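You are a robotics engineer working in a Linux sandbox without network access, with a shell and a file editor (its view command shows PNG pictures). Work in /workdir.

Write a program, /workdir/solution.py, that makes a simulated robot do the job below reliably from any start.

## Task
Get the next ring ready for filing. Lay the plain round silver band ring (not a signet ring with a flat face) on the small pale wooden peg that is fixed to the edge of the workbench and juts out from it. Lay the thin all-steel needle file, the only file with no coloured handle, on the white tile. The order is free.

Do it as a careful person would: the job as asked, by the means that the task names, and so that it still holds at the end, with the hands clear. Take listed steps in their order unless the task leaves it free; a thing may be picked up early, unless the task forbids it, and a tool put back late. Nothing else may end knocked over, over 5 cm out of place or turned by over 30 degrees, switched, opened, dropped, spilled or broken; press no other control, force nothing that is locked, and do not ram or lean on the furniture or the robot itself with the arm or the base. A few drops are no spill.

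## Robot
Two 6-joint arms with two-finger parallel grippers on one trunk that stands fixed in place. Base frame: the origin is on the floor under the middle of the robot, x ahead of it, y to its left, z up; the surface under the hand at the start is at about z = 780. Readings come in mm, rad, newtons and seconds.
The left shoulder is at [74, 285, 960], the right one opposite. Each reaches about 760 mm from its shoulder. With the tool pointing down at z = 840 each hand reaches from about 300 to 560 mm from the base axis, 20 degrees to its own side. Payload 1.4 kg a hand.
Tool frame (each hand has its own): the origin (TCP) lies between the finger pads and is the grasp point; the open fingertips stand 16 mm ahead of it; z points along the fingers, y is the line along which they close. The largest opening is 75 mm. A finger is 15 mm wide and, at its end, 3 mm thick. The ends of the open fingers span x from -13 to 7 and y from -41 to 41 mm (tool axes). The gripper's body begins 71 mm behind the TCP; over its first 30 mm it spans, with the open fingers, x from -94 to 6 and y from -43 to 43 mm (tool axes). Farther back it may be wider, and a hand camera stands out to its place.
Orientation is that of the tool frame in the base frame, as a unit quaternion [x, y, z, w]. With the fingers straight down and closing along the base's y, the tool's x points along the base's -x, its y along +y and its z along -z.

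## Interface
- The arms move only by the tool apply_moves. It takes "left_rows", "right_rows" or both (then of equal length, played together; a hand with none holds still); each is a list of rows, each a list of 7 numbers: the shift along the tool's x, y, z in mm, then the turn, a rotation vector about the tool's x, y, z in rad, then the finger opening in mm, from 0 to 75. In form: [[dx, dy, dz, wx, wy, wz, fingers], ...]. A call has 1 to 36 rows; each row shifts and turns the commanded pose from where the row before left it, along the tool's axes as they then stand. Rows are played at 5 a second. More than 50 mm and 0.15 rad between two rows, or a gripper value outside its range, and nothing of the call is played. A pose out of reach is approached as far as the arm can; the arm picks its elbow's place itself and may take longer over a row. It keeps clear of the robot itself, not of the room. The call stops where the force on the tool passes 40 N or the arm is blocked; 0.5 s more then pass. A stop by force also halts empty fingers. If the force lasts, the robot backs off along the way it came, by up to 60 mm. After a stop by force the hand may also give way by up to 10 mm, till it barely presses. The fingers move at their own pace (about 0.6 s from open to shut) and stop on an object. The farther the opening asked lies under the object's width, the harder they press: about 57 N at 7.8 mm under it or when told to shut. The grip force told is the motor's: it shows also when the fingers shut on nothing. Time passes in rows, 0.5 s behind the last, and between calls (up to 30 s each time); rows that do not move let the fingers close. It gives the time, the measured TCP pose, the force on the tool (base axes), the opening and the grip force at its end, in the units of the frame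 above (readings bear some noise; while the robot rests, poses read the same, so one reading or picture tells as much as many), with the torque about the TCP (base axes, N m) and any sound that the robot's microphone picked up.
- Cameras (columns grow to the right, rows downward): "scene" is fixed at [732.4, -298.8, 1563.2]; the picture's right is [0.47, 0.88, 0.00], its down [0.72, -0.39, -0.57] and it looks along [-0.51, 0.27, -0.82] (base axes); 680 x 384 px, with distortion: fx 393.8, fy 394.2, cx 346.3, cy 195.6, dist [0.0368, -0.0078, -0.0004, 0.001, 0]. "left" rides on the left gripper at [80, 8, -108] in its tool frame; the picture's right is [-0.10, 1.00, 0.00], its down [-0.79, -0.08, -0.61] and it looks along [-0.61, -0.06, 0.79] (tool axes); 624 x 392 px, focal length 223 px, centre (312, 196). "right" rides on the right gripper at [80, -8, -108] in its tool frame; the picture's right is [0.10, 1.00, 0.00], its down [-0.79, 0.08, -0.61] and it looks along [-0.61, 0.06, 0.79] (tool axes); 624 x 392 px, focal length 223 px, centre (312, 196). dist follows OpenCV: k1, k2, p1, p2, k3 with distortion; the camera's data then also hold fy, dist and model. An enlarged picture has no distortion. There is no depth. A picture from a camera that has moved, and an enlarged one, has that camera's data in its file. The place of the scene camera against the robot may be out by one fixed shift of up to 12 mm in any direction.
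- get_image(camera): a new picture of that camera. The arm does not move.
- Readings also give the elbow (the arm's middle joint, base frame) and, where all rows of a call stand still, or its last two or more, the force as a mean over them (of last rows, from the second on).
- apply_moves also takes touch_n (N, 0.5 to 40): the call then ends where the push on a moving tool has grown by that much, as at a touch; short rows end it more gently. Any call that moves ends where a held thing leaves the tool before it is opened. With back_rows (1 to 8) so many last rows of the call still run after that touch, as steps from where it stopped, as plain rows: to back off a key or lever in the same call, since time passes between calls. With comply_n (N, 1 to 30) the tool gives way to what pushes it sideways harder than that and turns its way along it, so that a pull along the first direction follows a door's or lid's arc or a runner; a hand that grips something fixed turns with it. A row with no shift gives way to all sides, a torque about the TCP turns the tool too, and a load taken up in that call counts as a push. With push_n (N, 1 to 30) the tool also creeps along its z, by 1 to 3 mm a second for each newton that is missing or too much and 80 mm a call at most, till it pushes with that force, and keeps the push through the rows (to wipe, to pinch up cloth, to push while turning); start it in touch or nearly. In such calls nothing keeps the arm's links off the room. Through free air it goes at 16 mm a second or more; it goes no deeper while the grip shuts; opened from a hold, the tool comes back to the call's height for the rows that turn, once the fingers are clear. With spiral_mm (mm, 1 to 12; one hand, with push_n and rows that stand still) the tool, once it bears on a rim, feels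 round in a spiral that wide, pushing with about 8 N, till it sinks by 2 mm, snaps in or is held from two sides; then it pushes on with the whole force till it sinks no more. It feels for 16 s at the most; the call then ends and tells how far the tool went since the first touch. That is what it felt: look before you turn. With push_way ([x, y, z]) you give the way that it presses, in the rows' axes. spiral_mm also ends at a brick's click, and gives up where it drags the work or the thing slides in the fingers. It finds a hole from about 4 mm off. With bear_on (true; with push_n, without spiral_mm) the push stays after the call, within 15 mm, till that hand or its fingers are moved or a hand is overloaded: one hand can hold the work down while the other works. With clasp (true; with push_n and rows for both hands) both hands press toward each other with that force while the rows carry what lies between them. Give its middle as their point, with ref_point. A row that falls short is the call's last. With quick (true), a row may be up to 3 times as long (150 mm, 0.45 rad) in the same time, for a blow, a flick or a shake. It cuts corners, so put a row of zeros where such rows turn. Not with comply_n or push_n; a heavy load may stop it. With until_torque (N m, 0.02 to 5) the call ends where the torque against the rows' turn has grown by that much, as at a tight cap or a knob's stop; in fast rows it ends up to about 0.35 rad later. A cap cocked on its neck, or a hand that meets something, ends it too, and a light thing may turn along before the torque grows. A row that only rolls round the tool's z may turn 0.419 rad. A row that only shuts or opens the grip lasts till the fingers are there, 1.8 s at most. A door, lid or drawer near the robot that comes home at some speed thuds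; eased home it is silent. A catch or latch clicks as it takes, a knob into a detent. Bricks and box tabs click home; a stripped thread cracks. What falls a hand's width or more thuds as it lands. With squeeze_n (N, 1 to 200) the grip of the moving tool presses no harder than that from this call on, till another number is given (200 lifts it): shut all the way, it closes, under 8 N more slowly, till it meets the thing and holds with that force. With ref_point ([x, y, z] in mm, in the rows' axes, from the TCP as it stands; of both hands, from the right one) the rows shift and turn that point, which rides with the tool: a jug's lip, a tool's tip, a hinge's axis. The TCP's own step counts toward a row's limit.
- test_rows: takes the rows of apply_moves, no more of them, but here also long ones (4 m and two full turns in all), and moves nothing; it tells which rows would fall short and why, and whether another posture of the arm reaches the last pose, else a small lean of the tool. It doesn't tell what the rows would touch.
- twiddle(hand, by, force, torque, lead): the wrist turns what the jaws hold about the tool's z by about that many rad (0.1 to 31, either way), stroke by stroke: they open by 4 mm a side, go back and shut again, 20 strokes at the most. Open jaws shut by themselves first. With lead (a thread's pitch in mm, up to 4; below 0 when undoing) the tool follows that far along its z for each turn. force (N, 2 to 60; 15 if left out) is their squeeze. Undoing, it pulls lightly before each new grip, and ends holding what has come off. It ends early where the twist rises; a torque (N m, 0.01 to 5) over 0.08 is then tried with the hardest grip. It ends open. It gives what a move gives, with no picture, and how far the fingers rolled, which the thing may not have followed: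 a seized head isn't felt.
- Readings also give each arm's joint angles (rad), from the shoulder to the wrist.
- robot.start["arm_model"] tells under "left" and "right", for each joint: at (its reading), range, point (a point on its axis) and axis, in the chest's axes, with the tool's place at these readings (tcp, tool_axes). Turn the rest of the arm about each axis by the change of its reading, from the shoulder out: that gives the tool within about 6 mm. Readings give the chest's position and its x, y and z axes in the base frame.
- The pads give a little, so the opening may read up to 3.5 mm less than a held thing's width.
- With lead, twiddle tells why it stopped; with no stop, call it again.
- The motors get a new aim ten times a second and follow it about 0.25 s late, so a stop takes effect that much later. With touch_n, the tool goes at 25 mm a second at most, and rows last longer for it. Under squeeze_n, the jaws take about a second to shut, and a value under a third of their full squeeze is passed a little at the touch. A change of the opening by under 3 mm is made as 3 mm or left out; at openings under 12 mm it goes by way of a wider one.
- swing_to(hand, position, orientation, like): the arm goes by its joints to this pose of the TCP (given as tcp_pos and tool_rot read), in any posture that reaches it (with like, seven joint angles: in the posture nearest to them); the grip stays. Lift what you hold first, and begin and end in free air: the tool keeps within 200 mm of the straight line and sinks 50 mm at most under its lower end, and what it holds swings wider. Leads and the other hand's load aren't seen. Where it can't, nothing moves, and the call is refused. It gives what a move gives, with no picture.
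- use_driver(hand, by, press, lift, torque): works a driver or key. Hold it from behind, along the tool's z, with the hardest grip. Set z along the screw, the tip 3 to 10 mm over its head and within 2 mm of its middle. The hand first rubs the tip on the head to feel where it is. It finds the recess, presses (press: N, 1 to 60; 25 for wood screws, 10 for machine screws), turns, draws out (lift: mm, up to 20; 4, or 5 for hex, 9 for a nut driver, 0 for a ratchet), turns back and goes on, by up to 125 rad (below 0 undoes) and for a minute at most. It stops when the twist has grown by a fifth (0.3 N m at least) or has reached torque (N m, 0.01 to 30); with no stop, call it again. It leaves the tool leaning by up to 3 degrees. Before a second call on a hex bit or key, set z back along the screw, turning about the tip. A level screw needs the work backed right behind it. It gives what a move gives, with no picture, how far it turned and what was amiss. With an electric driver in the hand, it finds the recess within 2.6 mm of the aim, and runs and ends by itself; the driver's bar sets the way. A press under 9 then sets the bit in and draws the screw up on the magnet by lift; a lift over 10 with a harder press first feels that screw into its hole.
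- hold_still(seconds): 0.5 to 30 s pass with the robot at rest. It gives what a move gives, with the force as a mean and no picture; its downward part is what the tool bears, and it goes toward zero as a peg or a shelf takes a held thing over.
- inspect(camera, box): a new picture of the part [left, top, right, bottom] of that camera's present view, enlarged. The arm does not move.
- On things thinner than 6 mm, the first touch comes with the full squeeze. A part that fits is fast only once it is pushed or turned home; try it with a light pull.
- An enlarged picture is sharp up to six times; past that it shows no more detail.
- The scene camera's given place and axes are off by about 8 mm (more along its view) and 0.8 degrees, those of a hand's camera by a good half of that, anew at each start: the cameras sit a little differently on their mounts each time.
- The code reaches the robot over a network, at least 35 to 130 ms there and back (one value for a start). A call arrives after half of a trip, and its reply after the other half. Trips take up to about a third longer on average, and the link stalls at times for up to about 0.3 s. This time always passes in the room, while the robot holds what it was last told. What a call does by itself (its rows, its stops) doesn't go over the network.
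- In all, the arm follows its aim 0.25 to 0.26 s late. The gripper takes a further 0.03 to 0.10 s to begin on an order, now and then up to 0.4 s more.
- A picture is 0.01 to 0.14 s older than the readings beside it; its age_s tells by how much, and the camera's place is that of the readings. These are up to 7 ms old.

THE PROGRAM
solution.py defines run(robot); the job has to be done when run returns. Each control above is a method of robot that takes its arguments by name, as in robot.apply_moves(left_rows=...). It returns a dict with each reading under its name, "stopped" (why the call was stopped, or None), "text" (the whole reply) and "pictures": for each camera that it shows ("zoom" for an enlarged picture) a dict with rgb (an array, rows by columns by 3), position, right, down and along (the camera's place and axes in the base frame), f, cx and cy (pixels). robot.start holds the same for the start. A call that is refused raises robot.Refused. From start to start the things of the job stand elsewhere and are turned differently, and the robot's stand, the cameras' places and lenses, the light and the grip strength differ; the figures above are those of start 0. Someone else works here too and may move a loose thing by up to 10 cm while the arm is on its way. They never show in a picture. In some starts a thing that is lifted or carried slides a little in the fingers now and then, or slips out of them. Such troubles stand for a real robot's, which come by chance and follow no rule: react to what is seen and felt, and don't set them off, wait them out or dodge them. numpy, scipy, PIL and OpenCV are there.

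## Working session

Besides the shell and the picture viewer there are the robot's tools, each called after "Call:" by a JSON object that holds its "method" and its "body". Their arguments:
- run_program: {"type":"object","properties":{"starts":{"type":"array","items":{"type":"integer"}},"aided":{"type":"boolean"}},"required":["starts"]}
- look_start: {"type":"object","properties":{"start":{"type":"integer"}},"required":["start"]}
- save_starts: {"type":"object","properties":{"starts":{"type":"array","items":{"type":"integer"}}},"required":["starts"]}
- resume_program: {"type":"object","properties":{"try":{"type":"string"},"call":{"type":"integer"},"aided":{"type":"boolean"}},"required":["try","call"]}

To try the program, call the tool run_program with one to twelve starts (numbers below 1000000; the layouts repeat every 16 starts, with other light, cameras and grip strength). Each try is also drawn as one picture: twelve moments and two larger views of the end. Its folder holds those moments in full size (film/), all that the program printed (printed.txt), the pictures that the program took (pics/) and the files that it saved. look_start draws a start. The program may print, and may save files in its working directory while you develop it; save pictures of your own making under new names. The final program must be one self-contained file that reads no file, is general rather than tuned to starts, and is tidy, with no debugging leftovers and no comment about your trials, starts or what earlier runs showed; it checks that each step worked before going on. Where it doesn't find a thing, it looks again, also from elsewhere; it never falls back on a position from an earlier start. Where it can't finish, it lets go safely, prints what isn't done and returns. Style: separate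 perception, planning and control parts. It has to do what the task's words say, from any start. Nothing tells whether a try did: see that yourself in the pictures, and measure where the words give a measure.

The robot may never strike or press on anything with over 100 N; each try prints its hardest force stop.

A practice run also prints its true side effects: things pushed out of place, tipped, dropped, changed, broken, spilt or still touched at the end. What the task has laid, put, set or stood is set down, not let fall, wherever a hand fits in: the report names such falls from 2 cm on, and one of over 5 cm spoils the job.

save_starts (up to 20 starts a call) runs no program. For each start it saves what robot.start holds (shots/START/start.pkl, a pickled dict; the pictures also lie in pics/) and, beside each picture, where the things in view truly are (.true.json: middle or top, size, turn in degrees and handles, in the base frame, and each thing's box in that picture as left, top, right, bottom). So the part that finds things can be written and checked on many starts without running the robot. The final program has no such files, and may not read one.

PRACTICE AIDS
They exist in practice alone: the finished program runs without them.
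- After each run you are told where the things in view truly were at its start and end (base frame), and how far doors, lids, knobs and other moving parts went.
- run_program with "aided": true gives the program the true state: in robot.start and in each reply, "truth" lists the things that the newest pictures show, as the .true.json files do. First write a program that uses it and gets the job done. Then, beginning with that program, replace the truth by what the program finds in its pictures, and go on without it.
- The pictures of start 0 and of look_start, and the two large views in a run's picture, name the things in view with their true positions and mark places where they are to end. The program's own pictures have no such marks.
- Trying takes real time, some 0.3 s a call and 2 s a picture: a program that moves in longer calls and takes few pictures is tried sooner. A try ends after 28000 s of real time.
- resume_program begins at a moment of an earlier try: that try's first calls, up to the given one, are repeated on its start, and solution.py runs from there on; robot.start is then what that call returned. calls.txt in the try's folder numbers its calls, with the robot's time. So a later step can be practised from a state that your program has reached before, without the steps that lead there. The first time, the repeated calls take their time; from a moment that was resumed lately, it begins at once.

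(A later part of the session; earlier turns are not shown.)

```bash
cd /workdir && cat parts/10_geometry.py parts/20_views.py
```

```text
"""Lay the band ring on the bench pin and the all-steel needle file on the white tile.

The arm's readings are some degrees off, so the program calibrates itself: it registers every
hand picture on the bench's grain, fits an error model of the arm to these registrations, and
finds its own fingers in the pictures. All places below are in that corrected frame, in mm,
with the bench top at BENCH_Z.

Parts: geometry, perception, planning, control, the job.
"""
import contextlib
import itertools
from dataclasses import dataclass

import cv2
import numpy as np
from scipy import ndimage
from scipy.spatial.transform import Rotation

SIDE, OTHER_SIDE = "right", "left"
BENCH_Z = 780.0
WIDE_OPEN = 75.0


# ======================================================================================
# Geometry
# ======================================================================================

def turn(vector):
    return Rotation.from_rotvec(vector).as_matrix()


def turn_vector(matrix):
    return Rotation.from_matrix(matrix).as_rotvec()


def cross_matrix(v):
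    m = np.zeros(v.shape[:-1] + (3, 3))
    m[..., 0, 1], m[..., 0, 2], m[..., 1, 2] = -v[..., 2], v[..., 1], -v[..., 0]
    return m - np.swapaxes(m, -1, -2)


def heading(degrees):
    return np.array([np.cos(np.radians(degrees)), np.sin(np.radians(degrees)), 0.0])


def above_bench(xy, height):
    return np.array([xy[0], xy[1], BENCH_Z + height])


def attitude(yaw, pitch=0.0, roll=0.0):
    """Tool axes; all zero is fingers down, and a positive pitch points them toward the yaw."""
    lean = Rotation.from_euler("ZYX", [yaw, -pitch, roll], degrees=True)
    return lean.as_matrix() @ np.diag([-1.0, 1.0, -1.0])


class Pose:
    def __init__(self, axes, origin):
        self.axes = np.asarray(axes, float)
        self.origin = np.asarray(origin, float)

    def __matmul__(self, other):
        return Pose(self.axes @ other.axes, self.apply(other.origin))

    def apply(self, points):
        return np.asarray(points, float) @ self.axes.T + self.origin

    def inverse(self):
        return Pose(self.axes.T, -self.axes.T @ self.origin)

    def plus(self, step):
        """Shifted by step[:3] and turned about its own origin by step[3:], in the outer axes."""
        return Pose(turn(step[3:]) @ self.axes, self.origin + step[:3])

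    def minus(self, other):
        return np.r_[self.origin - other.origin, turn_vector(self.axes @ other.axes.T)]

    def raised(self, height):
        return Pose(self.axes, self.origin + [0.0, 0.0, height])

    def toward(self, other, share):
        return self.plus(share * other.minus(self))


ORIGIN = Pose(np.eye(3), np.zeros(3))


def pose_with(axes, tool_point, place):
    """The tool pose with these axes that brings a point of the tool to a place."""
    return Pose(axes, np.asarray(place, float) - axes @ np.asarray(tool_point, float))


@dataclass
class Grid:
    """A level raster whose rows run along x and whose columns run along y."""
    corner: np.ndarray
    shape: tuple
    step: float

    @staticmethod
    def around(centre, half, step):
        cells = np.ceil(np.broadcast_to(half, 2) / step).astype(int)
        return Grid(np.asarray(centre[:2], float) - cells * step, tuple(2 * cells + 1), step)

    def place(self, cells):
        return self.corner + np.asarray(cells, float) * self.step

    def cell(self, places):
        return (np.asarray(places, float)[..., :2] - self.corner) / self.step

    def coordinates(self):
        x, y = (np.float32(start + self.step * np.arange(count))
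                for start, count in zip(self.corner, self.shape))
        return x[:, None], y[None, :]

    def sample(self, raster, places, order=1, outside=0.0):
        cells = np.moveaxis(self.cell(places), -1, 0)
        return ndimage.map_coordinates(raster, cells, order=order, cval=outside)

    def blur(self, raster, sigma):
        return cv2.GaussianBlur(raster, (0, 0), sigma / self.step)

    def disc(self, radius):
        size = 2 * int(round(radius / self.step)) + 1
        return cv2.getStructuringElement(cv2.MORPH_ELLIPSE, (size, size))


class Linkage:
    """The arm's nominal kinematics."""

    def __init__(self, start):
        model = start["arm_model"][SIDE]
        chest = Pose(np.transpose(start["chest axes"]), start["chest position"])
        self.moving = [j for j, axis in enumerate(model["axis"]) if any(axis)]
        self.rest = np.array(model["at"])[self.moving]
        self.limits = np.array(model["range"])[self.moving]
        axes = np.array(model["axis"])[self.moving] @ chest.axes.T
        self.axes = axes / np.linalg.norm(axes, axis=1, keepdims=True)
        self.points = chest.apply(np.array(model["point"])[self.moving])
        tool_axes = Rotation.from_matrix(np.transpose(model["tool_axes"])).as_matrix()
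        self.tool = chest @ Pose(tool_axes, model["tcp"])

    def chain(self, joints):
        """The joints' axes, a point on each, and the tool's pose."""
        link, axes, points = ORIGIN, [], []
        turns = turn(self.axes * (joints - self.rest)[:, None])
        for axis, point, joint_turn in zip(self.axes, self.points, turns):
            axes.append(link.axes @ axis)
            points.append(link.apply(point))
            link = link @ Pose(joint_turn, point - joint_turn @ point)
        return np.array(axes), np.array(points), link @ self.tool

    @staticmethod
    def jacobian(axes, points, place):
        return np.vstack([np.cross(axes, place - points).T, axes.T])

    def solve(self, pose, joints, margin=0.04):
        """Joint angles near the given ones that reach the pose, or None."""
        weight = np.r_[1, 1, 1, 200, 200, 200]
        for _ in range(40):
            axes, points, tool = self.chain(joints)
            miss = pose.minus(tool) * weight
            if np.abs(miss).max() < 0.1:
                return joints
            jacobian = self.jacobian(axes, points, tool.origin) * weight[:, None]
            step = np.linalg.solve(jacobian.T @ jacobian + 4 * np.eye(6), jacobian.T @ miss)
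            step *= min(1.0, 0.4 / np.abs(step).max())
            moved = np.clip(joints + step, self.limits[:, 0] + margin, self.limits[:, 1] - margin)
            if np.abs(moved - joints).max() < 1e-5:
                break
            joints = moved
        return None


@dataclass
class Reading:
    """What the motors tell; travel is the way each joint last moved."""
    pose: Pose
    joints: np.ndarray
    travel: np.ndarray
    opening: float


class ArmErrors:
    """Where the tool truly is for a reading: base, joint zeros, tool mount, sag and play."""

    MEAN = np.r_[0, 0, 0, 0, -0.015, 0,
                 np.zeros(12),
                 0, 0.0008, 0.0008, 0.01, 0.011, 0,
                 -0.0025, -0.0006, 0, 0, -0.0008, -0.0006]
    SPREAD = np.r_[20, 20, 12, 0.005, 0.006, 0.004,
                   0.008, 0.01, 0.01, 0.04, 0.04, 0.04,
                   1.0, 1.0, 1.0, 0.004, 0.004, 0.004,
                   1e-5, 0.0005, 0.0005, 0.003, 0.004, 1e-5,
                   0.0008, 0.0005, 0.0005, 0.0005, 0.0005, 0.0005]
    LINK_WEIGHTS = np.array([13.7, 9.8, 4.4, 3.9, 6.9])

    def __init__(self, linkage):
        self.linkage = linkage
        self.values = self.MEAN.copy()

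    def _gravity_torques(self, axes, points, tool):
        centres = np.vstack([(points[1:4] + points[2:5]) / 2, points[5],
                             tool.apply([-35, 0, -100])])
        torques = np.zeros(6)
        for link, (weight, centre) in enumerate(zip(self.LINK_WEIGHTS, centres), start=1):
            moments = np.cross(centre - points, [0, 0, -weight / 1000])
            torques[:link + 1] += (axes * moments).sum(1)[:link + 1]
        return torques

    def _correction(self, joints, travel):
        """The poses that go before and behind a read pose, and the parts of their Jacobian."""
        base, zeros, mount, sag, play = self.values.reshape(5, 6)
        axes, points, tool = self.linkage.chain(joints)
        torques = self._gravity_torques(axes, points, tool)
        bent = self.linkage.chain(joints + zeros + sag * torques + play * travel)[2]
        foot = Pose(np.eye(3), points[0])
        before = foot.plus(base) @ foot.inverse() @ bent @ tool.inverse()
        return before, ORIGIN.plus(mount), (axes, points, torques)

    def true_pose(self, reading):
        before, behind, _ = self._correction(reading.joints, reading.travel)
        return before @ reading.pose @ behind

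    def jacobian(self, reading):
        axes, points, torques = self._correction(reading.joints, reading.travel)[2]
        by_joint = self.linkage.jacobian(axes, points, reading.pose.origin)
        by_base = np.eye(6)
        by_base[:3, 3:] = -cross_matrix(reading.pose.origin - points[0])
        by_mount = np.kron(np.eye(2), reading.pose.axes)
        return np.hstack([by_base, by_joint, by_mount, by_joint * torques,
                          by_joint * reading.travel])

    def read_pose(self, true_pose, joints):
        """The read pose and joint angles at which the tool has a true pose, or None."""
        for _ in range(3):
            before, behind, _ = self._correction(joints, np.zeros(6))
            pose = before.inverse() @ true_pose @ behind.inverse()
            joints = self.linkage.solve(pose, joints)
            if joints is None:
                return None
        return pose, joints


# ======================================================================================
# Perception: pictures, and where they were taken from
# ======================================================================================

# One finger's outline as the hand camera sees it: x, distance outside the pad, z (tool frame).
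FINGER_OUTLINE = [((6.1, 24.0, -52.0), (6.4, 8.2, -15.0), 10),
                  ((6.1, 7.0, -9.0), (6.1, 3.0, 13.4), 5),
                  ((6.05, 2.4, 14.95), (5.9, 0.4, 13.6), 2),
                  ((5.9, 0.1, 13.4), (-4.3, 0.0, 14.0), 2),
                  ((-4.3, 0.0, 14.0), (-17.8, 0.1, -0.5), 4),
                  ((-17.8, 0.1, -0.5), (-39.8, 1.6, -25.5), 8)]
FINGER_HULL = np.array([(6.5, 0, 15.5), (6.5, 3, 15.5), (-5, 0, 15.5), (-5, 3, 15.5),
                        (6.5, 25, -54), (6.5, 25, -75), (6.5, 0, -75), (-75, 0, -64),
                        (-75, 25, -64)])
PALM_HULL = np.array(list(itertools.product((6.5, -90), (-45, 45), (-63, -150))))
WORK_AREA = Grid(np.array([150.0, -560.0]), (560, 760), 1.0)


def camera_pose(picture):
    axes = np.transpose([picture["right"], picture["down"], picture["along"]])
    return Pose(Rotation.from_matrix(axes).as_matrix(), picture["position"])


def lens_matrix(picture):
    return np.array([[picture["f"], 0, picture["cx"] - 0.5],
                     [0, picture["f"], picture["cy"] - 0.5], [0, 0, 1.0]])


def project(camera, lens, points):
    pixels = camera.inverse().apply(points) @ lens.T
    return pixels[..., :2] / np.maximum(pixels[..., 2:], 1e-3)


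def finger_points(points, side, opening):
    return np.asarray(points) * [1, side, 1] + [0, side * opening / 2, 0]


class Station:
    """A resting place of the hand: what the motors told, and the tool's estimated pose."""

    def __init__(self, reading, tool, eye):
        self.reading, self.tool, self.eye = reading, tool, eye
        self.overview = None

    @property
    def camera(self):
        return self.tool @ self.eye.mount


class View:
    """A picture, whole or enlarged, taken at a station."""

    def __init__(self, station, picture):
        self.station = station
        self.rgb = picture["rgb"]
        self.lens = lens_matrix(picture)
        self.shade = np.log(self.rgb.astype(np.float32).mean(2) + 12)
        self.mask_hand()

    @property
    def colour(self):
        return cv2.LUT(self.rgb, np.log(np.arange(256, dtype=np.float32) + 12))

    def mask_hand(self):
        """Mark the pixels that are clear of the gripper."""
        eye, opening = self.station.eye, self.station.reading.opening
        mask = np.ones(self.shade.shape, np.uint8)
        for hull in [finger_points(FINGER_HULL, side, opening) for side in (-1, 1)] + [PALM_HULL]:
            pixels = np.clip(project(eye.mount, self.lens, hull), -20000, 20000)
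            cv2.fillConvexPoly(mask, cv2.convexHull(pixels.astype(np.int32)), 0)
        margin = (0.004 if eye.calibrated else 0.06) * self.lens[0, 0]
        self.clear = (cv2.distanceTransform(mask, cv2.DIST_L2, 3) > margin).astype(np.uint8)

    def project(self, points):
        return project(self.station.camera, self.lens, points)

    def on_level(self, pixels, height=0.0):
        """Where the pixels' rays meet the level this high above the bench."""
        camera = self.station.camera
        rays = np.c_[pixels, np.ones(len(pixels))] @ np.linalg.inv(self.lens).T @ camera.axes.T
        return camera.origin + rays * (BENCH_Z + height - camera.origin[2]) / rays[:, 2:]

    def plan(self, raster, grid, height=0.0, interpolation=cv2.INTER_LINEAR):
        """A raster of this picture as seen straight from above, true to scale at a height."""
        camera = self.station.camera
        to_place = np.c_[[0, grid.step, 0], [grid.step, 0, 0],
                         above_bench(grid.corner, height) - camera.origin]
        return cv2.warpPerspective(raster, self.lens @ camera.axes.T @ to_place, grid.shape[::-1],
                                   flags=interpolation | cv2.WARP_INVERSE_MAP)

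    def detail(self, grid, height=0.0):
        """Pixels per square millimetre in each cell; zero where the picture doesn't show it."""
        camera = self.station.camera
        x, y = grid.coordinates()
        shift = (above_bench((0, 0), height) - camera.origin).astype(np.float32)
        along = camera.axes[:, 2].astype(np.float32)
        depth = x * along[0] + y * along[1] + shift @ along
        shown = self.plan(self.clear, grid, height, cv2.INTER_NEAREST) * (depth > 20)
        return shown * np.float32(-shift[2] * self.lens[0, 0] ** 2) / np.maximum(depth, 20) ** 3

    def covers(self, grid, height=0.0, coarsest=2.2):
        """The cells that this picture shows with pixels no larger than coarsest."""
        return self.detail(grid, height) > coarsest ** -2

    def grain(self, grid, height=0.0):
        """The plan view's fine pattern, freed of light and shadow, and where it is valid."""
        valid = self.covers(grid, height).astype(np.float32)
        shade = self.plan(self.shade, grid, height) * valid
        fine, broad = (grid.blur(shade, s) / (grid.blur(valid, s) + 1e-6) for s in (0.8, 3.5))
        pattern = (fine - broad) * valid
        return pattern / np.sqrt(grid.blur(pattern * pattern, 3.0) + 0.015 ** 2), valid


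class Eye:
    """The hand camera's mount: as it is told, and as the fingers in its pictures show it."""

    def __init__(self, tools, pictures):
        mounts = [tool.inverse() @ camera_pose(picture) for tool, picture in zip(tools, pictures)]
        self.told = mounts[0].plus(np.mean([mount.minus(mounts[0]) for mount in mounts], axis=0))
        self.mount = self.told
        self.calibrated = False

    def calibrate(self, views):
        """Fit the fingers' outline to the mean of pictures with different backgrounds."""
        mean = np.mean([view.shade for view in views], axis=0)
        lens, opening = views[0].lens, views[0].station.reading.opening
        points, tangents, sides = [], [], []
        for side, (first, last, count) in itertools.product((-1, 1), FINGER_OUTLINE):
            first, last = finger_points([first, last], side, opening)
            points.append(np.linspace(first, last, count + 2)[1:-1])
            tangents.append(np.tile((last - first) * 0.01, (count, 1)))
            sides += [side] * count
        points, tangents, sides = np.vstack(points), np.vstack(tangents), np.array(sides)

        def outline(mount):
            pixels = project(mount, lens, points)
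            along = project(mount, lens, points + tangents) - pixels
            along /= np.linalg.norm(along, axis=1, keepdims=True)
            return pixels, along[:, ::-1] * [-1, 1] * sides[:, None]

        def contrast(pixels, normals, order):
            outer, inner = (ndimage.map_coordinates(mean, np.moveaxis(p[..., ::-1], -1, 0),
                                                    order=order, mode="nearest")
                            for p in (pixels + normals, pixels - normals))
            return outer - inner

        shifts = np.array(list(itertools.product(np.arange(-15, 15.1, 1.25), repeat=3)))
        normals = outline(self.told)[1]
        trials = project(self.told, lens, points[None] - shifts[:, None])
        fit = np.clip(contrast(trials, normals * 1.8, 1), -0.3, 0.4).mean(1)
        mount = self.told.plus(np.r_[shifts[fit.argmax()], 0, 0, 0])
        spread = np.r_[8, 8, 8, 0.008, 0.008, 0.008]
        for reach in (4.0, 3.0, 2.0, 1.5, 1.5):
            pixels, normals = outline(mount)
            offsets = np.linspace(-reach, reach, 81)
            probes = pixels[:, None] + normals[:, None] * offsets[:, None]
            miss = offsets[contrast(probes, normals[:, None] * 0.7, 3).argmax(1)]
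            slopes = np.transpose([((outline(mount.plus(step))[0] - pixels) * normals).sum(1) / size
                                   for size, step in zip(spread / 100, np.diag(spread / 100))])
            weights = 1 / (0.3 ** 2 + (miss / reach) ** 2)
            normal = slopes.T * weights @ slopes + np.diag(spread ** -2)
            pull = slopes.T * weights @ miss - mount.minus(self.told) / spread ** 2
            mount = mount.plus(np.linalg.solve(normal, pull))
        self.mount, self.calibrated = mount, bool(np.median(np.abs(miss)) < 0.6)
        return self.calibrated


@dataclass
class Ties:
    """Pixels of two views that show the same spots of the bench."""
    first: View
    second: View
    first_pixels: np.ndarray
    second_pixels: np.ndarray
    weights: np.ndarray

    def linearise(self):
        """Weighted misses in the second view, and their slopes by both tool poses."""
        camera = self.second.station.camera
        spots = self.first.on_level(self.first_pixels)
        misses = self.weights @ (self.second.project(spots) - self.second_pixels)[:, :, None]
        local = camera.inverse().apply(spots)
        by_local = np.zeros((len(spots), 2, 3))
        by_local[:, 0, 0] = by_local[:, 1, 1] = 1
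        by_local[:, :, 2] = -local[:, :2] / local[:, 2:]
        by_spot = self.weights @ by_local @ camera.axes.T
        by_spot *= self.second.lens[0, 0] / local[:, 2, None, None]
        rays = spots - self.first.station.camera.origin
        by_first = by_spot @ (np.eye(3) - rays[:, :, None] * [0, 0, 1] / rays[:, 2, None, None])
        slopes = [by_first, -by_first @ cross_matrix(spots - self.first.station.tool.origin),
                  -by_spot, by_spot @ cross_matrix(spots - self.second.station.tool.origin)]
        return misses[:, :, 0], np.concatenate(slopes, axis=2)


def correlation_peak(scores):
    """The peak's place to a part of a cell and its sharpness, or None where it is unclear."""
    row, column = np.unravel_index(scores.argmax(), scores.shape)
    inside = 0 < row < scores.shape[0] - 1 and 0 < column < scores.shape[1] - 1
    if not inside or scores[row, column] < 0.55:
        return None
    near = scores[row - 1:row + 2, column - 1:column + 2].astype(float)
    slope = np.array([near[2, 1] - near[0, 1], near[1, 2] - near[1, 0]]) / 2
    twist = (near[2, 2] + near[0, 0] - near[0, 2] - near[2, 0]) / 4
    bend = -np.array([[near[2, 1] + near[0, 1] - 2 * near[1, 1], twist],
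                      [twist, near[1, 2] + near[1, 0] - 2 * near[1, 1]]])
    if np.linalg.eigvalsh(bend)[0] < 0.012:
        return None
    offset = np.linalg.solve(bend, slope)
    if np.abs(offset).max() > 1:
        return None
    return offset + [row, column], np.linalg.cholesky(30 * bend / (1.08 - near[1, 1])).T


def tie_views(first, second, reach, half=11):
    """Match patches of the bench's grain that lie within reach of each other in two views."""
    grid = WORK_AREA
    (first_grain, first_valid), (second_grain, second_valid) = first.grain(grid), second.grain(grid)
    square = np.ones((2 * half + 1, 2 * half + 1), np.uint8)
    shared = cv2.erode((first_valid * second_valid).astype(np.uint8), square, borderValue=0)
    padded = np.pad(second_grain, reach)
    found = []
    for row, column in np.argwhere(shared[::half, ::half]) * half:
        patch = first_grain[row - half:row + half + 1, column - half:column + half + 1]
        window = padded[row - half:row + half + 1 + 2 * reach,
                        column - half:column + half + 1 + 2 * reach]
        peak = correlation_peak(cv2.matchTemplate(window, patch, cv2.TM_CCOEFF_NORMED))
        if peak:
            found.append(((row, column), peak[0] - reach + [row, column], peak[1]))
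    if len(found) < 20:
        return None
    here, there, weights = (np.array(part, float) for part in zip(*found))
    plane, on_plane = cv2.findHomography(here, there, cv2.RANSAC, 0.8)
    if plane is None or on_plane.sum() < max(20, 0.3 * len(found)):
        return None
    keep = on_plane[:, 0] > 0
    here, there = (np.c_[grid.place(cells[keep]), np.full(keep.sum(), BENCH_Z)]
                   for cells in (here, there))
    pixels = second.project(there)
    per_cell = np.stack([second.project(there + step) - pixels
                         for step in np.eye(3)[:2] * grid.step], axis=2)
    return Ties(first, second, first.project(here), pixels, weights[keep] @ np.linalg.inv(per_cell))


class Tracker:
    """Keeps the stations' poses and the arm's error model in accord with the pictures."""

    MODEL_NOISE = np.r_[0.35, 0.35, 0.35, 0.001, 0.001, 0.001]
    FRAME_NOISE = 3.0

    def __init__(self, errors):
        self.errors = errors
        self.stations = []
        self.ties = []

    def begin(self, stations):
        """Register the first stations, whose poses are known only roughly. True if it worked."""
        self.stations = list(stations)
        views = [station.overview for station in stations]
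        for station in stations:
            station.tool = self.errors.true_pose(station.reading)
        rounds = [(14, list(zip(views, views[1:])))]
        rounds += [(reach, list(itertools.combinations(views, 2))) for reach in (6, 3)]
        for reach, pairs in rounds:
            self.ties = [ties for ties in (tie_views(*pair, reach) for pair in pairs) if ties]
            self._adjust(10)
        return len(self.ties) >= len(stations) - 1

    def add(self, station):
        coarse = Grid(WORK_AREA.corner, tuple(n // 10 for n in WORK_AREA.shape), 10.0)
        seen = station.overview.covers(coarse, coarsest=1.5)
        partners = sorted((old.overview for old in self.stations),
                          key=lambda view: -(view.covers(coarse, coarsest=1.5) & seen).sum())
        found = (tie_views(view, station.overview, 5) for view in partners[:4])
        self.ties += [ties for ties in found if ties]
        self.stations.append(station)
        self._adjust(5)

    def _adjust(self, rounds):
        """Gauss-Newton over the error model and all tool poses, robust against false ties."""
        count = len(self.errors.values)
        model = np.arange(count)
        slots = {id(station): count + 6 * k + np.arange(6)
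                 for k, station in enumerate(self.stations)}
        size = count + 6 * len(self.stations)
        for left in range(rounds, 0, -1):
            normal, pull = np.zeros((size, size)), np.zeros(size)

            def account(where, slopes, misses):
                normal[np.ix_(where, where)] += slopes.T @ slopes
                pull[where] -= slopes.T @ misses

            account(model, np.diag(1 / self.errors.SPREAD),
                    (self.errors.values - self.errors.MEAN) / self.errors.SPREAD)
            anchor = self.stations[0]
            account(slots[id(anchor)], np.eye(6)[:2] / self.FRAME_NOISE,
                    anchor.tool.minus(anchor.reading.pose)[:2] / self.FRAME_NOISE)
            for station in self.stations:
                misses = station.tool.minus(self.errors.true_pose(station.reading))
                scale = self.MODEL_NOISE
                if left <= 3:
                    scale = scale * max(1.0, np.linalg.norm(misses / scale) / 4)
                slopes = np.hstack([-self.errors.jacobian(station.reading), np.eye(6)])
                account(np.r_[model, slots[id(station)]], slopes / scale[:, None], misses / scale)
            tolerance = 1.5 * max(1, 2 ** (left - 3))
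            for ties in self.ties:
                misses, slopes = ties.linearise()
                trust = 0.5 / np.sqrt(1 + (misses ** 2).sum(1) / tolerance ** 2)
                account(np.r_[slots[id(ties.first.station)], slots[id(ties.second.station)]],
                        (slopes * trust[:, None, None]).reshape(-1, 12),
                        (misses * trust[:, None]).ravel())
            step = np.linalg.solve(normal, pull)
            self.errors.values += step[model]
            for station in self.stations:
                station.tool = station.tool.plus(step[slots[id(station)]])
```

```bash
cd /workdir && cat parts/30_things.py
```

```text
# ======================================================================================
# Perception: the things on the bench
# ======================================================================================

RING_WIDTH, RING_HEIGHT, RIM_RADIUS, RIM_HEIGHT = 21.0, 9.0, 9.9, 8.0
FILE_LENGTH, HANDLE_LENGTH, FILE_THICKNESS = 140.0, 70.0, 3.2
TILE_HEIGHT = 6.0
RING_SEEN, FILE_SEEN, PIN_SEEN, TILE_SEEN = 0.17, 0.25, 0.25, 23.0


def blend(views, grid, height):
    """The views' mean log colour as seen from above, and the cells where it is known."""
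    total, weights = np.zeros(grid.shape + (3,), np.float32), np.zeros(grid.shape, np.float32)
    for view in views:
        detail = view.detail(grid, height)
        inside = cv2.distanceTransform((detail > 0.25).astype(np.uint8), cv2.DIST_L2, 3)
        weight = detail * np.minimum(inside * grid.step / 8, 1) ** 2
        total += view.plan(view.colour, grid, height, cv2.INTER_CUBIC) * weight[..., None]
        weights += weight
    known = weights > 0
    colour = total / np.maximum(weights, 1e-9)[..., None]
    if known.any():
        nearest = ndimage.distance_transform_edt(~known, return_distances=False,
                                                 return_indices=True)
        colour = colour[tuple(nearest)]
    return colour, known


def peaks(scores, grid, apart, count):
    """The places and values of the highest peaks that lie apart."""
    scores, found = scores.copy(), []
    for _ in range(count):
        row, column = np.unravel_index(scores.argmax(), scores.shape)
        found.append((grid.place((row, column)), float(scores[row, column])))
        cv2.circle(scores, (int(column), int(row)), int(apart / grid.step), float(scores.min()), -1)
    return found


@dataclass
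class Ring:
    """The band's middle, how high over the bench it lies, and how clearly it shows."""
    place: np.ndarray
    base: float
    score: float = 0.0

    @property
    def height(self):
        return self.base + RING_HEIGHT

    def cells(self, grid):
        x, y = grid.coordinates()
        return (np.hypot(x - self.place[0], y - self.place[1]) < RING_WIDTH / 2).astype(np.uint8)


def rim_score(ridges):
    """How well the brightness ridges of a circle's sectors make up one closed silver rim."""
    ordered = np.sort(0.4 * np.tanh(np.maximum(ridges, -0.1) / 0.4), axis=0)
    return (ordered.mean(0) + ordered[:len(ordered) // 2].mean(0)) / 2


def ring_candidates(views, grid, base, count=3):
    colour, known = blend(views, grid, base + RIM_HEIGHT)
    whiteness = colour.min(2)
    x, y = Grid.around((0, 0), RIM_RADIUS + 4, grid.step).coordinates()
    off_rim = np.abs(np.hypot(x, y) - RIM_RADIUS)
    sectors = np.floor(np.arctan2(y, x) / (2 * np.pi) * 12) % 12
    ridges = []
    for sector in range(12):
        rim, beside = (np.exp(-2 * (off_rim - d) ** 2) * (sectors == sector) for d in (0, 2))
        ridges.append(cv2.filter2D(whiteness, -1, rim / rim.sum() - beside / beside.sum()))
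    coloured = grid.blur(np.maximum(colourfulness(colour, known) - 0.4, 0), RIM_RADIUS / 2)
    whole = cv2.erode(np.ones(grid.shape, np.uint8), np.ones_like(sectors, np.uint8), borderValue=0)
    scores = (rim_score(np.array(ridges)) - coloured) * known * whole
    return [Ring(place, base, score) for place, score in peaks(scores, grid, RING_WIDTH / 2, count)]


def measure_ring(views, place, bases, reach=8.0):
    """The best ring near a place that lies at one of the heights."""
    grid = Grid.around(place, RIM_RADIUS + 4 + reach, 0.25)
    return max((ring_candidates(views, grid, base, 1)[0] for base in bases),
               key=lambda ring: ring.score)


@dataclass
class File:
    """The file's middle, its heading from handle to point, and as for the ring."""
    place: np.ndarray
    yaw: float
    base: float
    score: float = 0.0

    @property
    def height(self):
        return self.base + FILE_THICKNESS

    def along(self, distances):
        return self.place + np.multiply.outer(distances, heading(self.yaw)[:2])

    def cells(self, grid):
        ends = np.round(grid.cell(self.along(np.array([-0.5, 0.5]) * FILE_LENGTH))).astype(int)
        line = cv2.line(np.zeros(grid.shape, np.uint8), *ends[:, ::-1].tolist(), 1)
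        return cv2.dilate(line, grid.disc(FILE_THICKNESS / 2))


def file_scores(strip, step, share):
    """Scores for a file that points along the columns: a bare rod that goes on as a mottled blade.

    The strip's layers are the shade over the bench's usual one, and whether there is colour. Only
    the given share of the file's length counts, around the shoulder between rod and blade.
    """
    def shifted(raster, across, along):
        return np.roll(raster, (-round(across / step), -round(along / step)), (0, 1))

    def blurred(raster, across, along):
        return cv2.GaussianBlur(raster, (0, 0), along / step, sigmaY=across / step)

    def flanks(raster):
        return np.array([shifted(raster, across, 0) for across in (-3.5, 3.5)])

    def means(raster, first, last, parts=1):
        length = (last - first) / parts
        smooth = cv2.blur(raster, (round(length / step), 1))
        return np.array([shifted(smooth, 0, first + (k + 0.5) * length) for k in range(parts)])

    def throughout(parts):
        return (parts.min(0) + parts.mean(0)) / 2

    def over_flanks(raster):
        return raster - flanks(raster).max(0)

    shade, coloured = strip[..., 0], strip[..., 1]
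    core = blurred(shade, 0.6, 1.0)
    pale = np.clip(over_flanks(core), -0.1, 0.35)
    light = np.exp(shade - blurred(shade, 5.0, 5.0))
    rough = blurred(np.abs(blurred(light, 0.3, 0.4) - blurred(light, 0.3, 2.5)), 0.8, 1.0)
    mottled = np.clip(5 * over_flanks(rough), -0.1, 0.4)
    cut_steel = (np.maximum(pale, mottled) + mottled) / 2
    highlight = np.ones((int(2 / step) | 1, 1))
    matt = blurred(cv2.morphologyEx(blurred(shade, 0.2, 1.0), cv2.MORPH_OPEN, highlight), 0.6, 0.2)
    dark = np.minimum(flanks(matt).min(0), 0.2) - matt
    streaks = blurred(np.abs(blurred(shade, 0.2, 3.0) - blurred(shade, 1.0, 3.0)), 0.8, 0.2)
    sheen = 3 * over_flanks(streaks) - np.maximum(cut_steel, 0)
    round_steel = np.clip(np.maximum(dark, sheen), -0.1, 0.5)
    butt, shoulder = -FILE_LENGTH / 2, HANDLE_LENGTH - FILE_LENGTH / 2
    rod = throughout(means(round_steel, shoulder - share * HANDLE_LENGTH, shoulder, 3))
    rod -= np.maximum(means(round_steel, butt - 14, butt)[0], 0)
    blade = throughout(means(cut_steel, shoulder, shoulder + share * 48, 3))
    change = np.diff(means(core, shoulder - 8, shoulder + 8, 2), axis=0)[0]
    bare = np.clip(2 - 3 * means(coloured, butt, -butt, 2).max(0), 0, 1)
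    both = np.sqrt(np.maximum(rod, 0) * np.maximum(blade, 0))
    return both * bare * (0.6 + 0.5 * np.tanh(change / 0.6))


def colourfulness(colour, known):
    """How far each cell's hue is from that of the surroundings at large."""
    if not known.any():
        return np.zeros(known.shape, np.float32)
    tint = colour - np.median(colour[known][::7], axis=0)
    return tint.max(2) - tint.min(2)


def file_candidates(views, centre, reach, yaws, step, base=0.0):
    """The best file for each of the headings, with its middle within reach of the centre.

    Of a file that lies on the tile, the ends hang over into shadow and aren't judged.
    """
    grid = Grid.around(centre, reach + FILE_LENGTH / 2 + 16, step)
    colour, known = blend(views, grid, base + FILE_THICKNESS / 2)
    frame = Grid.around((0, 0), (reach + 8, reach + FILE_LENGTH / 2 + 16), step)
    across, along = frame.coordinates()
    if not known.any():
        return []
    coloured = cv2.dilate(grid.blur(colourfulness(colour, known), 1.0), grid.disc(3))
    shade = colour.mean(2)
    layers = np.dstack([shade - np.median(shade[known]), np.clip(coloured / 0.3 - 1, 0, 1)])
    found = []
    for yaw in yaws:
        cos, sin, _ = heading(yaw).astype(np.float32)
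        dx, dy = along * cos - across * sin, along * sin + across * cos
        rows, columns = (d / step + int(n) // 2 for d, n in zip((dx, dy), grid.shape))
        strip = cv2.remap(layers, columns, rows, cv2.INTER_LINEAR, None, cv2.BORDER_REPLICATE)
        allowed = cv2.remap(known.astype(np.uint8), columns, rows, cv2.INTER_NEAREST)
        scores = file_scores(strip, step, 0.5 if base == TILE_HEIGHT else 1.0)
        scores *= allowed * (np.hypot(across, along) <= reach)
        best = np.unravel_index(scores.argmax(), scores.shape)
        found.append(File(np.add(centre, (dx[best], dy[best])), yaw, base, float(scores[best])))
    return sorted(found, key=lambda file: -file.score)


def measure_file(views, guess, reach=8.0, swing=4.0):
    yaws = guess.yaw + np.arange(-swing, swing + 0.1, 0.5)
    return (file_candidates(views, guess.place, reach, yaws, 0.4, guess.base) or [None])[0]


def find_files(views, centre, reach, base=0.0, count=3):
    """The likeliest files that lie apart from each other."""
    distinct = []
    for file in file_candidates(views, centre, reach, np.arange(0, 360, 1.5), 1.0, base):
        if all(np.linalg.norm(file.place - other.place) > 20 for other in distinct):
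            distinct.append(file)
    files = (measure_file(views, file, swing=1.5) for file in distinct[:2 * count])
    return sorted(filter(None, files), key=lambda file: -file.score)[:count]


def mismatch(views, grid, heights):
    """For each height, how badly the views agree that the cells lie at this height."""
    patterns = []
    for view in views:
        pixel = (view.station.camera.origin[2] - BENCH_Z) / view.lens[0, 0]

        def blur(raster, sigma):
            return cv2.GaussianBlur(raster, (0, 0), sigma / pixel)

        grain = blur(view.shade, 0.6) - blur(view.shade, 3.5)
        grain /= np.sqrt(blur(grain * grain, 2.0) + 0.02 ** 2)
        colour = view.colour
        tint = colour[..., :2] - colour[..., 2:]
        patterns.append(np.dstack([grain, 3 * blur(np.dstack([tint, view.shade / 4]), 1.0)]))
    costs = []
    for height in heights:
        plans = [(view.plan(pattern, grid, height), view.covers(grid, height))
                 for view, pattern in zip(views, patterns)]
        total, count = (np.full(grid.shape, start, np.float32) for start in (0.3, 0.5))
        for (first, in_first), (second, in_second) in itertools.combinations(plans, 2):
            squares, both = (first - second) ** 2, in_first & in_second
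            hue = squares[..., 1] + squares[..., 2] + squares[..., 3]
            total += (np.minimum(squares[..., 0], 1) + 0.7 * np.minimum(hue, 1)) * both
            count += both
        costs.append(grid.blur(total / count, 1.0))
    return np.array(costs)


def smoothest_levels(costs, step_cost=0.3, jump_cost=0.8):
    """Semi-global matching: each cell's cheapest level, with a price on changes of level."""
    totals = np.zeros_like(costs)
    for axis, way in itertools.product((1, 2), (1, -1)):
        path = 0 * np.moveaxis(costs, axis, 0)[0]
        for cost, total in zip(*(np.moveaxis(a, axis, 0)[::way] for a in (costs, totals))):
            path -= path.min(0)
            entry = np.minimum(path, jump_cost)
            entry[1:] = np.minimum(entry[1:], path[:-1] + step_cost)
            entry[:-1] = np.minimum(entry[:-1], path[1:] + step_cost)
            path = cost + entry
            total += path
    return totals.argmin(0)


def find_relief(views, grid):
    """How high things stand over the bench in each cell.

    Coloured plastic has no grain to match, so what is coloured is filled up to its edges' height.
    """
    levels = np.arange(0, 52, 2.0)
    costs = mismatch(views, grid, levels)
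    costs[0] -= 0.05
    heights = levels[smoothest_levels(costs)].astype(np.float32)
    heights = cv2.morphologyEx(heights, cv2.MORPH_OPEN, grid.disc(2.0))
    colour, known = blend(views, grid, 10.0)
    coloured = ndimage.binary_fill_holes(known & (colourfulness(colour, known) > 0.3))
    plastic, count = ndimage.label(ndimage.binary_opening(coloured, grid.disc(2.0)))
    for label in range(1, count + 1):
        heights[plastic == label] = max(np.percentile(heights[plastic == label], 88), 12)
    wide = cv2.morphologyEx(heights, cv2.MORPH_OPEN, grid.disc(4.0))
    return np.maximum(np.minimum(heights, 12), wide)


@dataclass
class Edge:
    """The bench's near edge, as x = offset + slope * y."""
    offset: float
    slope: float

    def inside(self, x, y):
        """How far in from the edge a place lies."""
        return x - self.offset - self.slope * y


def find_edge(views, grid):
    """The line behind which the views agree on the bench's level, and before which they don't."""
    cost = mismatch(views, grid, [0.0])[0]
    x, y = grid.coordinates()
    best = (-np.inf, None)
    for slope in np.arange(-0.2, 0.201, 0.01):
        places = np.stack(np.broadcast_arrays(x + slope * (y - y.mean()), y), axis=-1)
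        profile = grid.sample(cost, places, outside=0.6).mean(1)
        steps = -ndimage.gaussian_filter1d(profile, 4 / grid.step, order=1)
        edge = Edge(float(x[steps.argmax(), 0] - slope * y.mean()), slope)
        best = max(best, (steps.max(), edge), key=lambda pair: pair[0])
    return best[1]


@dataclass
class Top:
    """A level face: its outline and its height over the bench."""
    outline: np.ndarray
    height: float

    @property
    def place(self):
        moments = cv2.moments(self.outline.astype(np.float32))
        return np.array([moments["m10"], moments["m01"]]) / moments["m00"]

    def cells(self, grid):
        mask = np.zeros(grid.shape, np.uint8)
        return cv2.fillPoly(mask, [np.round(grid.cell(self.outline)[:, ::-1]).astype(np.int32)], 1)

    @property
    def area(self):
        return cv2.contourArea(self.outline.astype(np.float32))

    def margin(self, place):
        """How far inside the outline a place lies."""
        return cv2.pointPolygonTest(self.outline.astype(np.float32), tuple(map(float, place)), True)


def pin_candidates(views, grid, edge, count=3):
    """Places and heights of narrow faces that jut out over the bench's edge."""
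    levels = np.arange(2, 28, 2.0)
    costs = np.array([grid.blur(cost, 3.5) for cost in mismatch(views, grid, levels)])
    aside = round(22 / grid.step)
    beside = np.pad(costs, ((0, 0), (0, 0), (aside, aside)))
    scores = np.minimum(beside[..., :-2 * aside], beside[..., 2 * aside:]) - costs
    scores *= np.abs(edge.inside(*grid.coordinates()) + 7) < 5
    return [(place, levels[scores[(slice(None), *np.round(grid.cell(place)).astype(int))].argmax()],
             score) for place, score in peaks(scores.max(0), grid, 25, count)]


def trace_outline(views, centre, height, radii=np.arange(5, 30, 0.25), spokes=120):
    """The closed line round a centre along which all views show an edge at this height."""
    ways = np.array([heading(angle)[:2] for angle in np.arange(spokes) * 360 / spokes])
    places = centre + ways[:, None] * radii[:, None]
    grid = Grid.around(centre, radii[-1] + 2, radii[1] - radii[0])
    strengths = []
    for view in views:
        colour = grid.blur(view.plan(view.colour, grid, height), 0.4)
        slopes = np.sqrt(sum((slope ** 2).mean(2) for slope in np.gradient(colour, axis=(0, 1))))
        strengths.append(grid.sample(0.3 * np.tanh(slopes / grid.step / 0.3), places))
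    gain = (np.mean(strengths, axis=0) + np.min(strengths, axis=0)) / 2
    bend = 0.15 * np.log(radii / radii[:, None]) ** 2 * spokes / (2 * np.pi)
    total, sources = np.zeros(len(radii)), []
    for spoke in np.arange(3 * spokes) % spokes:
        sources.append((total - bend).argmax(1))
        total = (total - bend).max(1) + gain[spoke]
    chosen = [total.argmax()]
    for source in sources[:0:-1]:
        chosen.append(source[chosen[-1]])
    lap = np.arange(spokes), np.array(chosen[::-1][spokes:2 * spokes])
    return Top(places[lap], height)


def level_of(views, top, heights):
    """The height at which the views agree best on a face."""
    grid = Grid.around(top.place, np.abs(top.outline - top.place).max(0) + 4, 0.5)
    return float(heights[mismatch(views, grid, heights)[:, top.cells(grid) > 0].mean(1).argmin()])


def measure_pin(views, place, height):
    for _ in range(2):
        pin = trace_outline(views, place, height)
        place, height = pin.place, level_of(views, pin, height + np.arange(-3, 3.1, 0.5))
    return trace_outline(views, place, height)


def find_tile(views, grid):
    """The widest pale face that has an edge all round, in light or in shadow."""
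    colour, known = blend(views, grid, TILE_HEIGHT)
    if not known.any():
        return None
    shade = cv2.morphologyEx(grid.blur(colour.mean(2), 1.0), cv2.MORPH_CLOSE, grid.disc(5))
    edges = cv2.morphologyEx(shade, cv2.MORPH_GRADIENT, grid.disc(2))
    plain = known & (grid.blur(colourfulness(colour, known), 1.0) < 0.45)
    plain = cv2.morphologyEx(plain.astype(np.uint8), cv2.MORPH_CLOSE, grid.disc(5))
    found = [(TILE_SEEN, None)]
    for level in np.median(shade[known]) + np.arange(0.1, 0.8, 0.05):
        pale = cv2.morphologyEx(plain * (shade > level), cv2.MORPH_OPEN, grid.disc(8))
        for contour in cv2.findContours(pale, cv2.RETR_EXTERNAL, cv2.CHAIN_APPROX_NONE)[0]:
            face = Top(grid.place(contour[:, 0, ::-1]), TILE_HEIGHT)
            if 4000 < face.area < 12000:
                edged = np.minimum(grid.sample(edges, face.outline) / 0.25, 1).mean()
                found.append((edged * face.margin(face.place), face))
    return max(found, key=lambda pair: pair[0])[1]
```

```bash
cd /workdir && cat parts/40_planning.py parts/50_control.py
```

```text
# ======================================================================================
# Planning
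# ======================================================================================

TIP_CORNERS = np.array([(-5.5, 0.0, 15.0), (6.0, 0.0, 15.0)])
CAMERA_PLACE = np.array([80.0, -8.0, -108.0])
SHOULDER = np.array([74.0, -285.0])
CHEST_FRONT, CHEST_TOP, CAMERA_ROOM = 160.0, 915.0, 28.0
TRAVEL_Z = BENCH_Z + 90


def hand_points(opening):
    """Points on the underside of the fingers and of the gripper's body, in the tool frame."""
    corners = np.array([(6.0, -30.0), (6.0, 15.0), (-5.5, 15.0), (-75.0, -64.0)])
    x, z = np.vstack([np.linspace(a, b, int(np.linalg.norm(b - a) / 1.5))
                      for a, b in zip(corners, corners[1:])]).T
    thickness = np.interp(z, (-54, -9, 15), (24, 7, 3))
    fingers = [np.c_[x, side * (opening / 2 + share * thickness), z]
               for side in (-1, 1) for share in (0, 0.5, 1)]
    body = itertools.product(np.linspace(-94, 6, 15), np.linspace(-44, 44, 15), [-71])
    return np.vstack(fingers + [list(body)])


def camera_is_free(pose):
    """The arm keeps itself off the robot's chest, but not its camera."""
    x, _, z = pose.apply(CAMERA_PLACE)
    return np.hypot(max(x - CHEST_FRONT, 0), max(z - CHEST_TOP, 0)) > CAMERA_ROOM


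def between(waypoints, stride=12.0, angle=0.1):
    """Poses along the straight lines through the waypoints, without the first."""
    poses = []
    for first, last in zip(waypoints, waypoints[1:]):
        way = last.minus(first)
        count = 1 + int(max(np.linalg.norm(way[:3]) / stride, np.linalg.norm(way[3:]) / angle))
        poses += [first.toward(last, (k + 1) / count) for k in range(count)]
    return poses


def route(start, goal):
    """Waypoints for the empty hand: back along the fingers, across above everything, and down."""
    def drawn_back(pose):
        fingers = pose.axes[:, 2]
        return Pose(pose.axes, pose.origin + fingers / fingers[2] * max(TRAVEL_Z - pose.origin[2], 0))

    return [drawn_back(start), drawn_back(goal), goal]


def viewpoints(place):
    """Sets of poses that show a place from left and right, the steepest views first."""
    bearing = np.degrees(np.arctan2(*(place - SHOULDER)[::-1]))
    for pitch, yaw in itertools.product((-25, -15, -5, 5, 15, 25), (bearing / 3, bearing)):
        axes = attitude(yaw, pitch)
        camera = axes @ CAMERA_PLACE
        drop = TRAVEL_Z + camera[2] - BENCH_Z
        foot = place - heading(yaw)[:2] * drop * np.tan(np.radians(pitch + 20))
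        feet = (foot + heading(yaw + 90)[:2] * aside for aside in (-45, 0, 45))
        yield [Pose(axes, [max(x, CHEST_FRONT + 55) - camera[0], y - camera[1], TRAVEL_Z])
               for x, y in feet]


class Clutter:
    """What stands in the way, as heights over the bench."""

    MARGINS, WEIGHTS = (0, 2, 4), (3.0, 1.0, 0.3)

    def __init__(self, grid, heights):
        self.grid = grid
        self.layers = [cv2.dilate(np.where(heights > 0, heights + margin, heights),
                                  grid.disc(margin)) for margin in self.MARGINS]

    def conflict(self, poses, points):
        """How deep the tool's points come into things, or near them; zero if they stay clear."""
        places = np.vstack([pose.apply(points) for pose in poses])
        heights = np.maximum(places[:, 2] - BENCH_Z, 0)
        return sum(weight * max((self.grid.sample(layer, places) - heights).max(), 0)
                   for weight, layer in zip(self.WEIGHTS, self.layers))


@dataclass
class Hold:
    """A way to stand over a thing, to take it or to leave it.

    The fingertips are at the height, and pinch that far ahead of the place.
    """
    place: np.ndarray
    height: float
    yaw: float
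    pitch: float
    opening: float
    cost: float
    ahead: float = 0.0

    @property
    def pose(self):
        axes = attitude(self.yaw, self.pitch)
        low, high = sorted(TIP_CORNERS @ axes.T, key=lambda corner: corner[2])
        pinch = np.r_[(0.75 * low + 0.25 * high)[:2], low[2]]
        return Pose(axes, above_bench(self.place, self.height) + self.ahead * heading(self.yaw) - pinch)

    def is_like(self, other):
        return abs(self.yaw - other.yaw) < 8 and np.linalg.norm(self.place - other.place) < 5


def freest_first(clutter, holds, shut):
    holds = [hold for hold in holds if camera_is_free(hold.pose)]
    for hold in holds:
        points = np.vstack([hand_points(hold.opening), hand_points(shut)])
        hold.cost += clutter.conflict([hold.pose], points)
    return sorted(holds, key=lambda hold: hold.cost)


def ring_holds(clutter, place, base, pitches, openings, shifts):
    """Fingers round the band, just above what it lies on. They lean back, as the pin needs."""
    holds = []
    for yaw, pitch, opening, ahead in itertools.product(range(-60, 111, 5), pitches, openings, shifts):
        cost = abs(yaw - 22) / 40 + (pitches[0] - pitch) / 2 + (openings[0] - opening) / 5
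        holds.append(Hold(place, base + 1.8, yaw, pitch, opening, cost + abs(ahead) / 2, ahead))
    return freest_first(clutter, holds, RING_WIDTH)


def file_holds(clutter, file, floor):
    """Fingers across the handle near the file's middle. They lean out, as far places need."""
    holds = []
    grips = (-12, -22, -32, 0, 10, 20)
    for end, grip, pitch, opening in itertools.product((0, 180), grips, (22, 30), (20, 14)):
        yaw = (file.yaw + end + 150) % 360 - 150
        cost = abs(yaw - 20) / 60 + abs(grip + 12) / 10 + (pitch - 22) / 4 + (20 - opening) / 6
        holds.append(Hold(file.along(grip), floor, yaw, pitch, opening, cost))
    return freest_first(clutter, holds, FILE_THICKNESS)


def tile_holds(clutter, tile, ahead, pitch):
    """Holds that lay a file, whose middle is ahead of the fingers, along the tile."""
    holds = []
    for yaw, short in itertools.product(range(-60, 91, 10), (0, 12)):
        way = heading(yaw)[:2]
        support = min(next(d for d in itertools.count() if tile.margin(tile.place + d * end) < 12)
                      for end in (way, -way))
        holds.append(Hold(tile.place - (ahead + short) * way, tile.height, yaw, pitch, 18,
                          abs(yaw - 10) / 20 - support / 20 + short / 2))
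    return freest_first(clutter, holds, FILE_THICKNESS)


def carries(clutter, start, goal, load, levels, by_way_of=(0, 0, 0)):
    """Paths that bring the load over the goal with the TCP at one of the levels, the best first."""
    points = np.vstack([hand_points(RING_WIDTH)[::3], load])
    found = []
    for level, (turn_from, turn_to) in itertools.product(
            levels, ((0, 0.5), (0.15, 0.5), (0, 1), (0.3, 0.7), (0.5, 1))):
        first, last = (pose.raised(level - pose.origin[2]) for pose in (start, goal))
        turned = Pose(last.axes, last.origin + by_way_of)
        path = [first, Pose(first.axes, first.toward(turned, turn_from).origin),
                Pose(last.axes, first.toward(turned, turn_to).origin), turned, last]
        poses = between(path, 5.0, 0.05)
        if all(camera_is_free(pose) for pose in poses):
            found.append((clutter.conflict(poses, points) + level / 10 + turn_to, path))
    return [path for _, path in sorted(found, key=lambda pair: pair[0])]


# ======================================================================================
# Control
# ======================================================================================

class Trouble(Exception):
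    """A step didn't go as planned."""


def ask(robot, control, **arguments):
    try:
        return getattr(robot, control)(**arguments)
    except robot.Refused as refusal:
        raise Trouble(f"the robot refused {control}") from refusal


class Hand:
    """One arm as its readings know it. Rows add to the command, so that is kept track of."""

    ROW_TURN, MOST_ROWS = 0.1, 36

    def __init__(self, robot, side):
        self.robot, self.side = robot, side
        self._note(robot.start)
        self.command, self.grip = self.pose, WIDE_OPEN

    def _note(self, reply):
        axes = Rotation.from_quat(reply[self.side + "_tool_rot"]).as_matrix()
        self.pose = Pose(axes, reply[self.side + "_tcp_pos"])
        self.joints = np.array(reply[self.side + "_joint angles"])
        self.opening = reply[self.side + "_grip_width"]

    @property
    def lead(self):
        """How far the command lies beyond where the hand has got to."""
        return self.command.origin - self.pose.origin

    def _rows(self, poses, grip):
        steps = (a.inverse() @ b for a, b in zip([self.command] + poses, poses))
        return {self.side + "_rows": [np.r_[step.origin, turn_vector(step.axes), grip].tolist()
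                                      for step in steps]}

    def reaches(self, waypoints, grip):
        reply = ask(self.robot, "test_rows", **self._rows(waypoints, grip))
        return "every row is in reach" in reply["text"]

    def move(self, waypoints, grip=None, stride=25.0, pause=2, **options):
        """Go through the waypoints on straight lines. False if the arm stopped short."""
        self.grip = self.grip if grip is None else grip
        waypoints = [self.command] + waypoints
        poses = between(waypoints, stride, self.ROW_TURN) + waypoints[-1:] * pause
        for k in range(0, len(poses), self.MOST_ROWS):
            part = poses[k:k + self.MOST_ROWS]
            reply = ask(self.robot, "apply_moves", **self._rows(part, self.grip), **options)
            self._note(reply)
            if reply["stopped"] or "out of reach" in reply["text"]:
                self.command = self.pose
                return False
            self.command = part[-1]
        return True


class Arm:
    """The working arm and its camera, in the corrected frame."""

    def __init__(self, robot):
        self.robot = robot
        self.hand = Hand(robot, SIDE)
        self.linkage = Linkage(robot.start)
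        self.errors = ArmErrors(self.linkage)
        self.tracker = Tracker(self.errors)
        self.eye = None
        self.joints, self.travel = self.linkage.rest, np.zeros(6)
        self.residual = np.zeros(6)

    def _reading(self, pose):
        return Reading(pose, self.joints, self.travel, self.hand.opening)

    def _picture(self):
        return ask(self.robot, "get_image", camera=SIDE)["pictures"][SIDE]

    def _station(self, reading, picture):
        reading.pose = camera_pose(picture) @ self.eye.told.inverse()
        station = Station(reading, self.errors.true_pose(reading), self.eye)
        station.overview = View(station, picture)
        return station

    @property
    def tool(self):
        return self.errors.true_pose(self._reading(self.hand.pose)).plus(self.residual)

    def drive(self, read_poses, **options):
        arrived = self.hand.move(read_poses, **options)
        joints = self.hand.joints[self.linkage.moving]
        change, self.joints = joints - self.joints, joints
        self.travel = np.where(np.abs(change) > 0.0025, np.sign(change), self.travel)
        return arrived

    def calibrate(self, read_poses):
        """Look from each pose, and find camera and arm errors. The views, or None if it failed."""
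        readings, pictures = [], []
        for pose in read_poses:
            self.drive([pose], grip=WIDE_OPEN)
            readings.append(self._reading(self.hand.pose))
            pictures.append(self._picture())
        self.eye = Eye([reading.pose for reading in readings], pictures)
        self.errors.values = self.errors.MEAN.copy()
        stations = [self._station(*shot) for shot in zip(readings, pictures)]
        views = [station.overview for station in stations]
        if not self.eye.calibrate(views):
            return None
        for view in views:
            view.mask_hand()
        return views if self.tracker.begin(stations) else None

    def look(self):
        """Take a whole picture where the hand rests, and learn from it where the hand is."""
        station = self._station(self._reading(self.hand.pose), self._picture())
        self.tracker.add(station)
        self.residual = station.tool.minus(self.errors.true_pose(station.reading))
        return station.overview

    def close_up(self, overview, place, radius, height=0.0):
        """An enlarged picture of the surroundings of a place, from where the overview was taken."""
        size = np.array(overview.shade.shape[::-1])
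        pixels = overview.project([above_bench(place, height) + radius * heading(angle)
                                   for angle in range(0, 360, 30)])
        low, high = pixels.min(0), pixels.max(0)
        half = size / 2 * np.clip(((high - low) / size).max(), 1 / 6, 1)
        middle = np.clip((low + high) / 2, half, size - half)
        box = np.round(np.r_[middle - half, middle + half]).astype(int).tolist()
        reply = ask(self.robot, "inspect", camera=SIDE, box=box)
        return View(overview.station, reply["pictures"]["zoom"])

    def _read_poses(self, poses):
        """The read poses for true ones, or None if the arm can't take them one after another."""
        joints, found = self.joints, []
        for pose in poses:
            solution = self.errors.read_pose(pose.plus(-self.residual), joints)
            if solution is None:
                return None
            found.append(solution[0])
            joints = solution[1]
        return found

    def reaches(self, poses, grip=WIDE_OPEN):
        read_poses = self._read_poses(poses)
        return read_poses is not None and self.hand.reaches(read_poses, grip)

    def first_reachable(self, holds):
        """The first hold that the hand gets to with some room for corrections, or None."""
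        for hold in holds:
            room = [hold.pose.plus(np.array([x, 0, z, 0, 0, 0]))
                    for x, z in ((-5, -5), (5, -5), (5, 45))]
            if self.reaches(route(self.tool, hold.pose) + room, hold.opening):
                return hold
        return None

    def go(self, poses, **options):
        read_poses = self._read_poses(poses)
        if read_poses is None or not self.drive(read_poses, **options):
            raise Trouble("the arm stopped short")

    def travel_to(self, pose, grip=WIDE_OPEN):
        """Take the empty hand to a pose. The fingers change only when they are clear."""
        first, *others = route(self.tool, pose)
        if self.tool.origin[2] < TRAVEL_Z - 15:
            self.go([first], pause=0)
        self.go(others, grip=grip)

    def nudge(self, step, **options):
        if not self.drive([self.hand.command.plus(step)], **{"stride": 6.0, "pause": 3, **options}):
            raise Trouble("the arm stopped short")

    def settle(self, pose, tolerance=0.8, rounds=5):
        """Work off what the soft joints leave of the way to a pose. The miss that remains."""
        for k in range(rounds):
            miss = pose.minus(self.tool)
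            near = np.linalg.norm(miss[:3]) < tolerance and np.linalg.norm(miss[3:]) < 0.015
            if near or np.linalg.norm(self.hand.lead) > 14:
                break
            self.nudge(miss * (1.0 if k == 0 else 0.8))
        return np.linalg.norm(pose.minus(self.tool)[:3])

    def touch_down(self, pose):
        """Come down on a pose where something should bear the hand, till it does so lightly."""
        stalls = 0
        for _ in range(20):
            miss = pose.minus(self.tool)
            if miss[2] > 6:
                raise Trouble("nothing is there to bear the hand")
            step = np.zeros(6) if stalls else 0.6 * miss
            step[2] = np.clip(miss[2] + 2, -6, -2)
            self.nudge(step)
            stalled = pose.minus(self.tool)[2] - miss[2] < 0.7 and self.hand.lead[2] < -3.5
            stalls = stalls + 1 if stalled else 0
            if stalls >= (2 if miss[2] > -2.5 else 3):
                return
        raise Trouble("the hand didn't come to rest")

    def ease_off(self):
        """Take the load off what the hand rests on."""
        self.nudge(np.r_[0, 0, -self.hand.lead[2], 0, 0, 0])

    def relax(self):
        """Aim at where the hand is, so that it pushes against nothing."""
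        self.drive([self.hand.pose])

    def set_grip(self, opening, **options):
        self.drive([], grip=opening, pause=6, **options)
```

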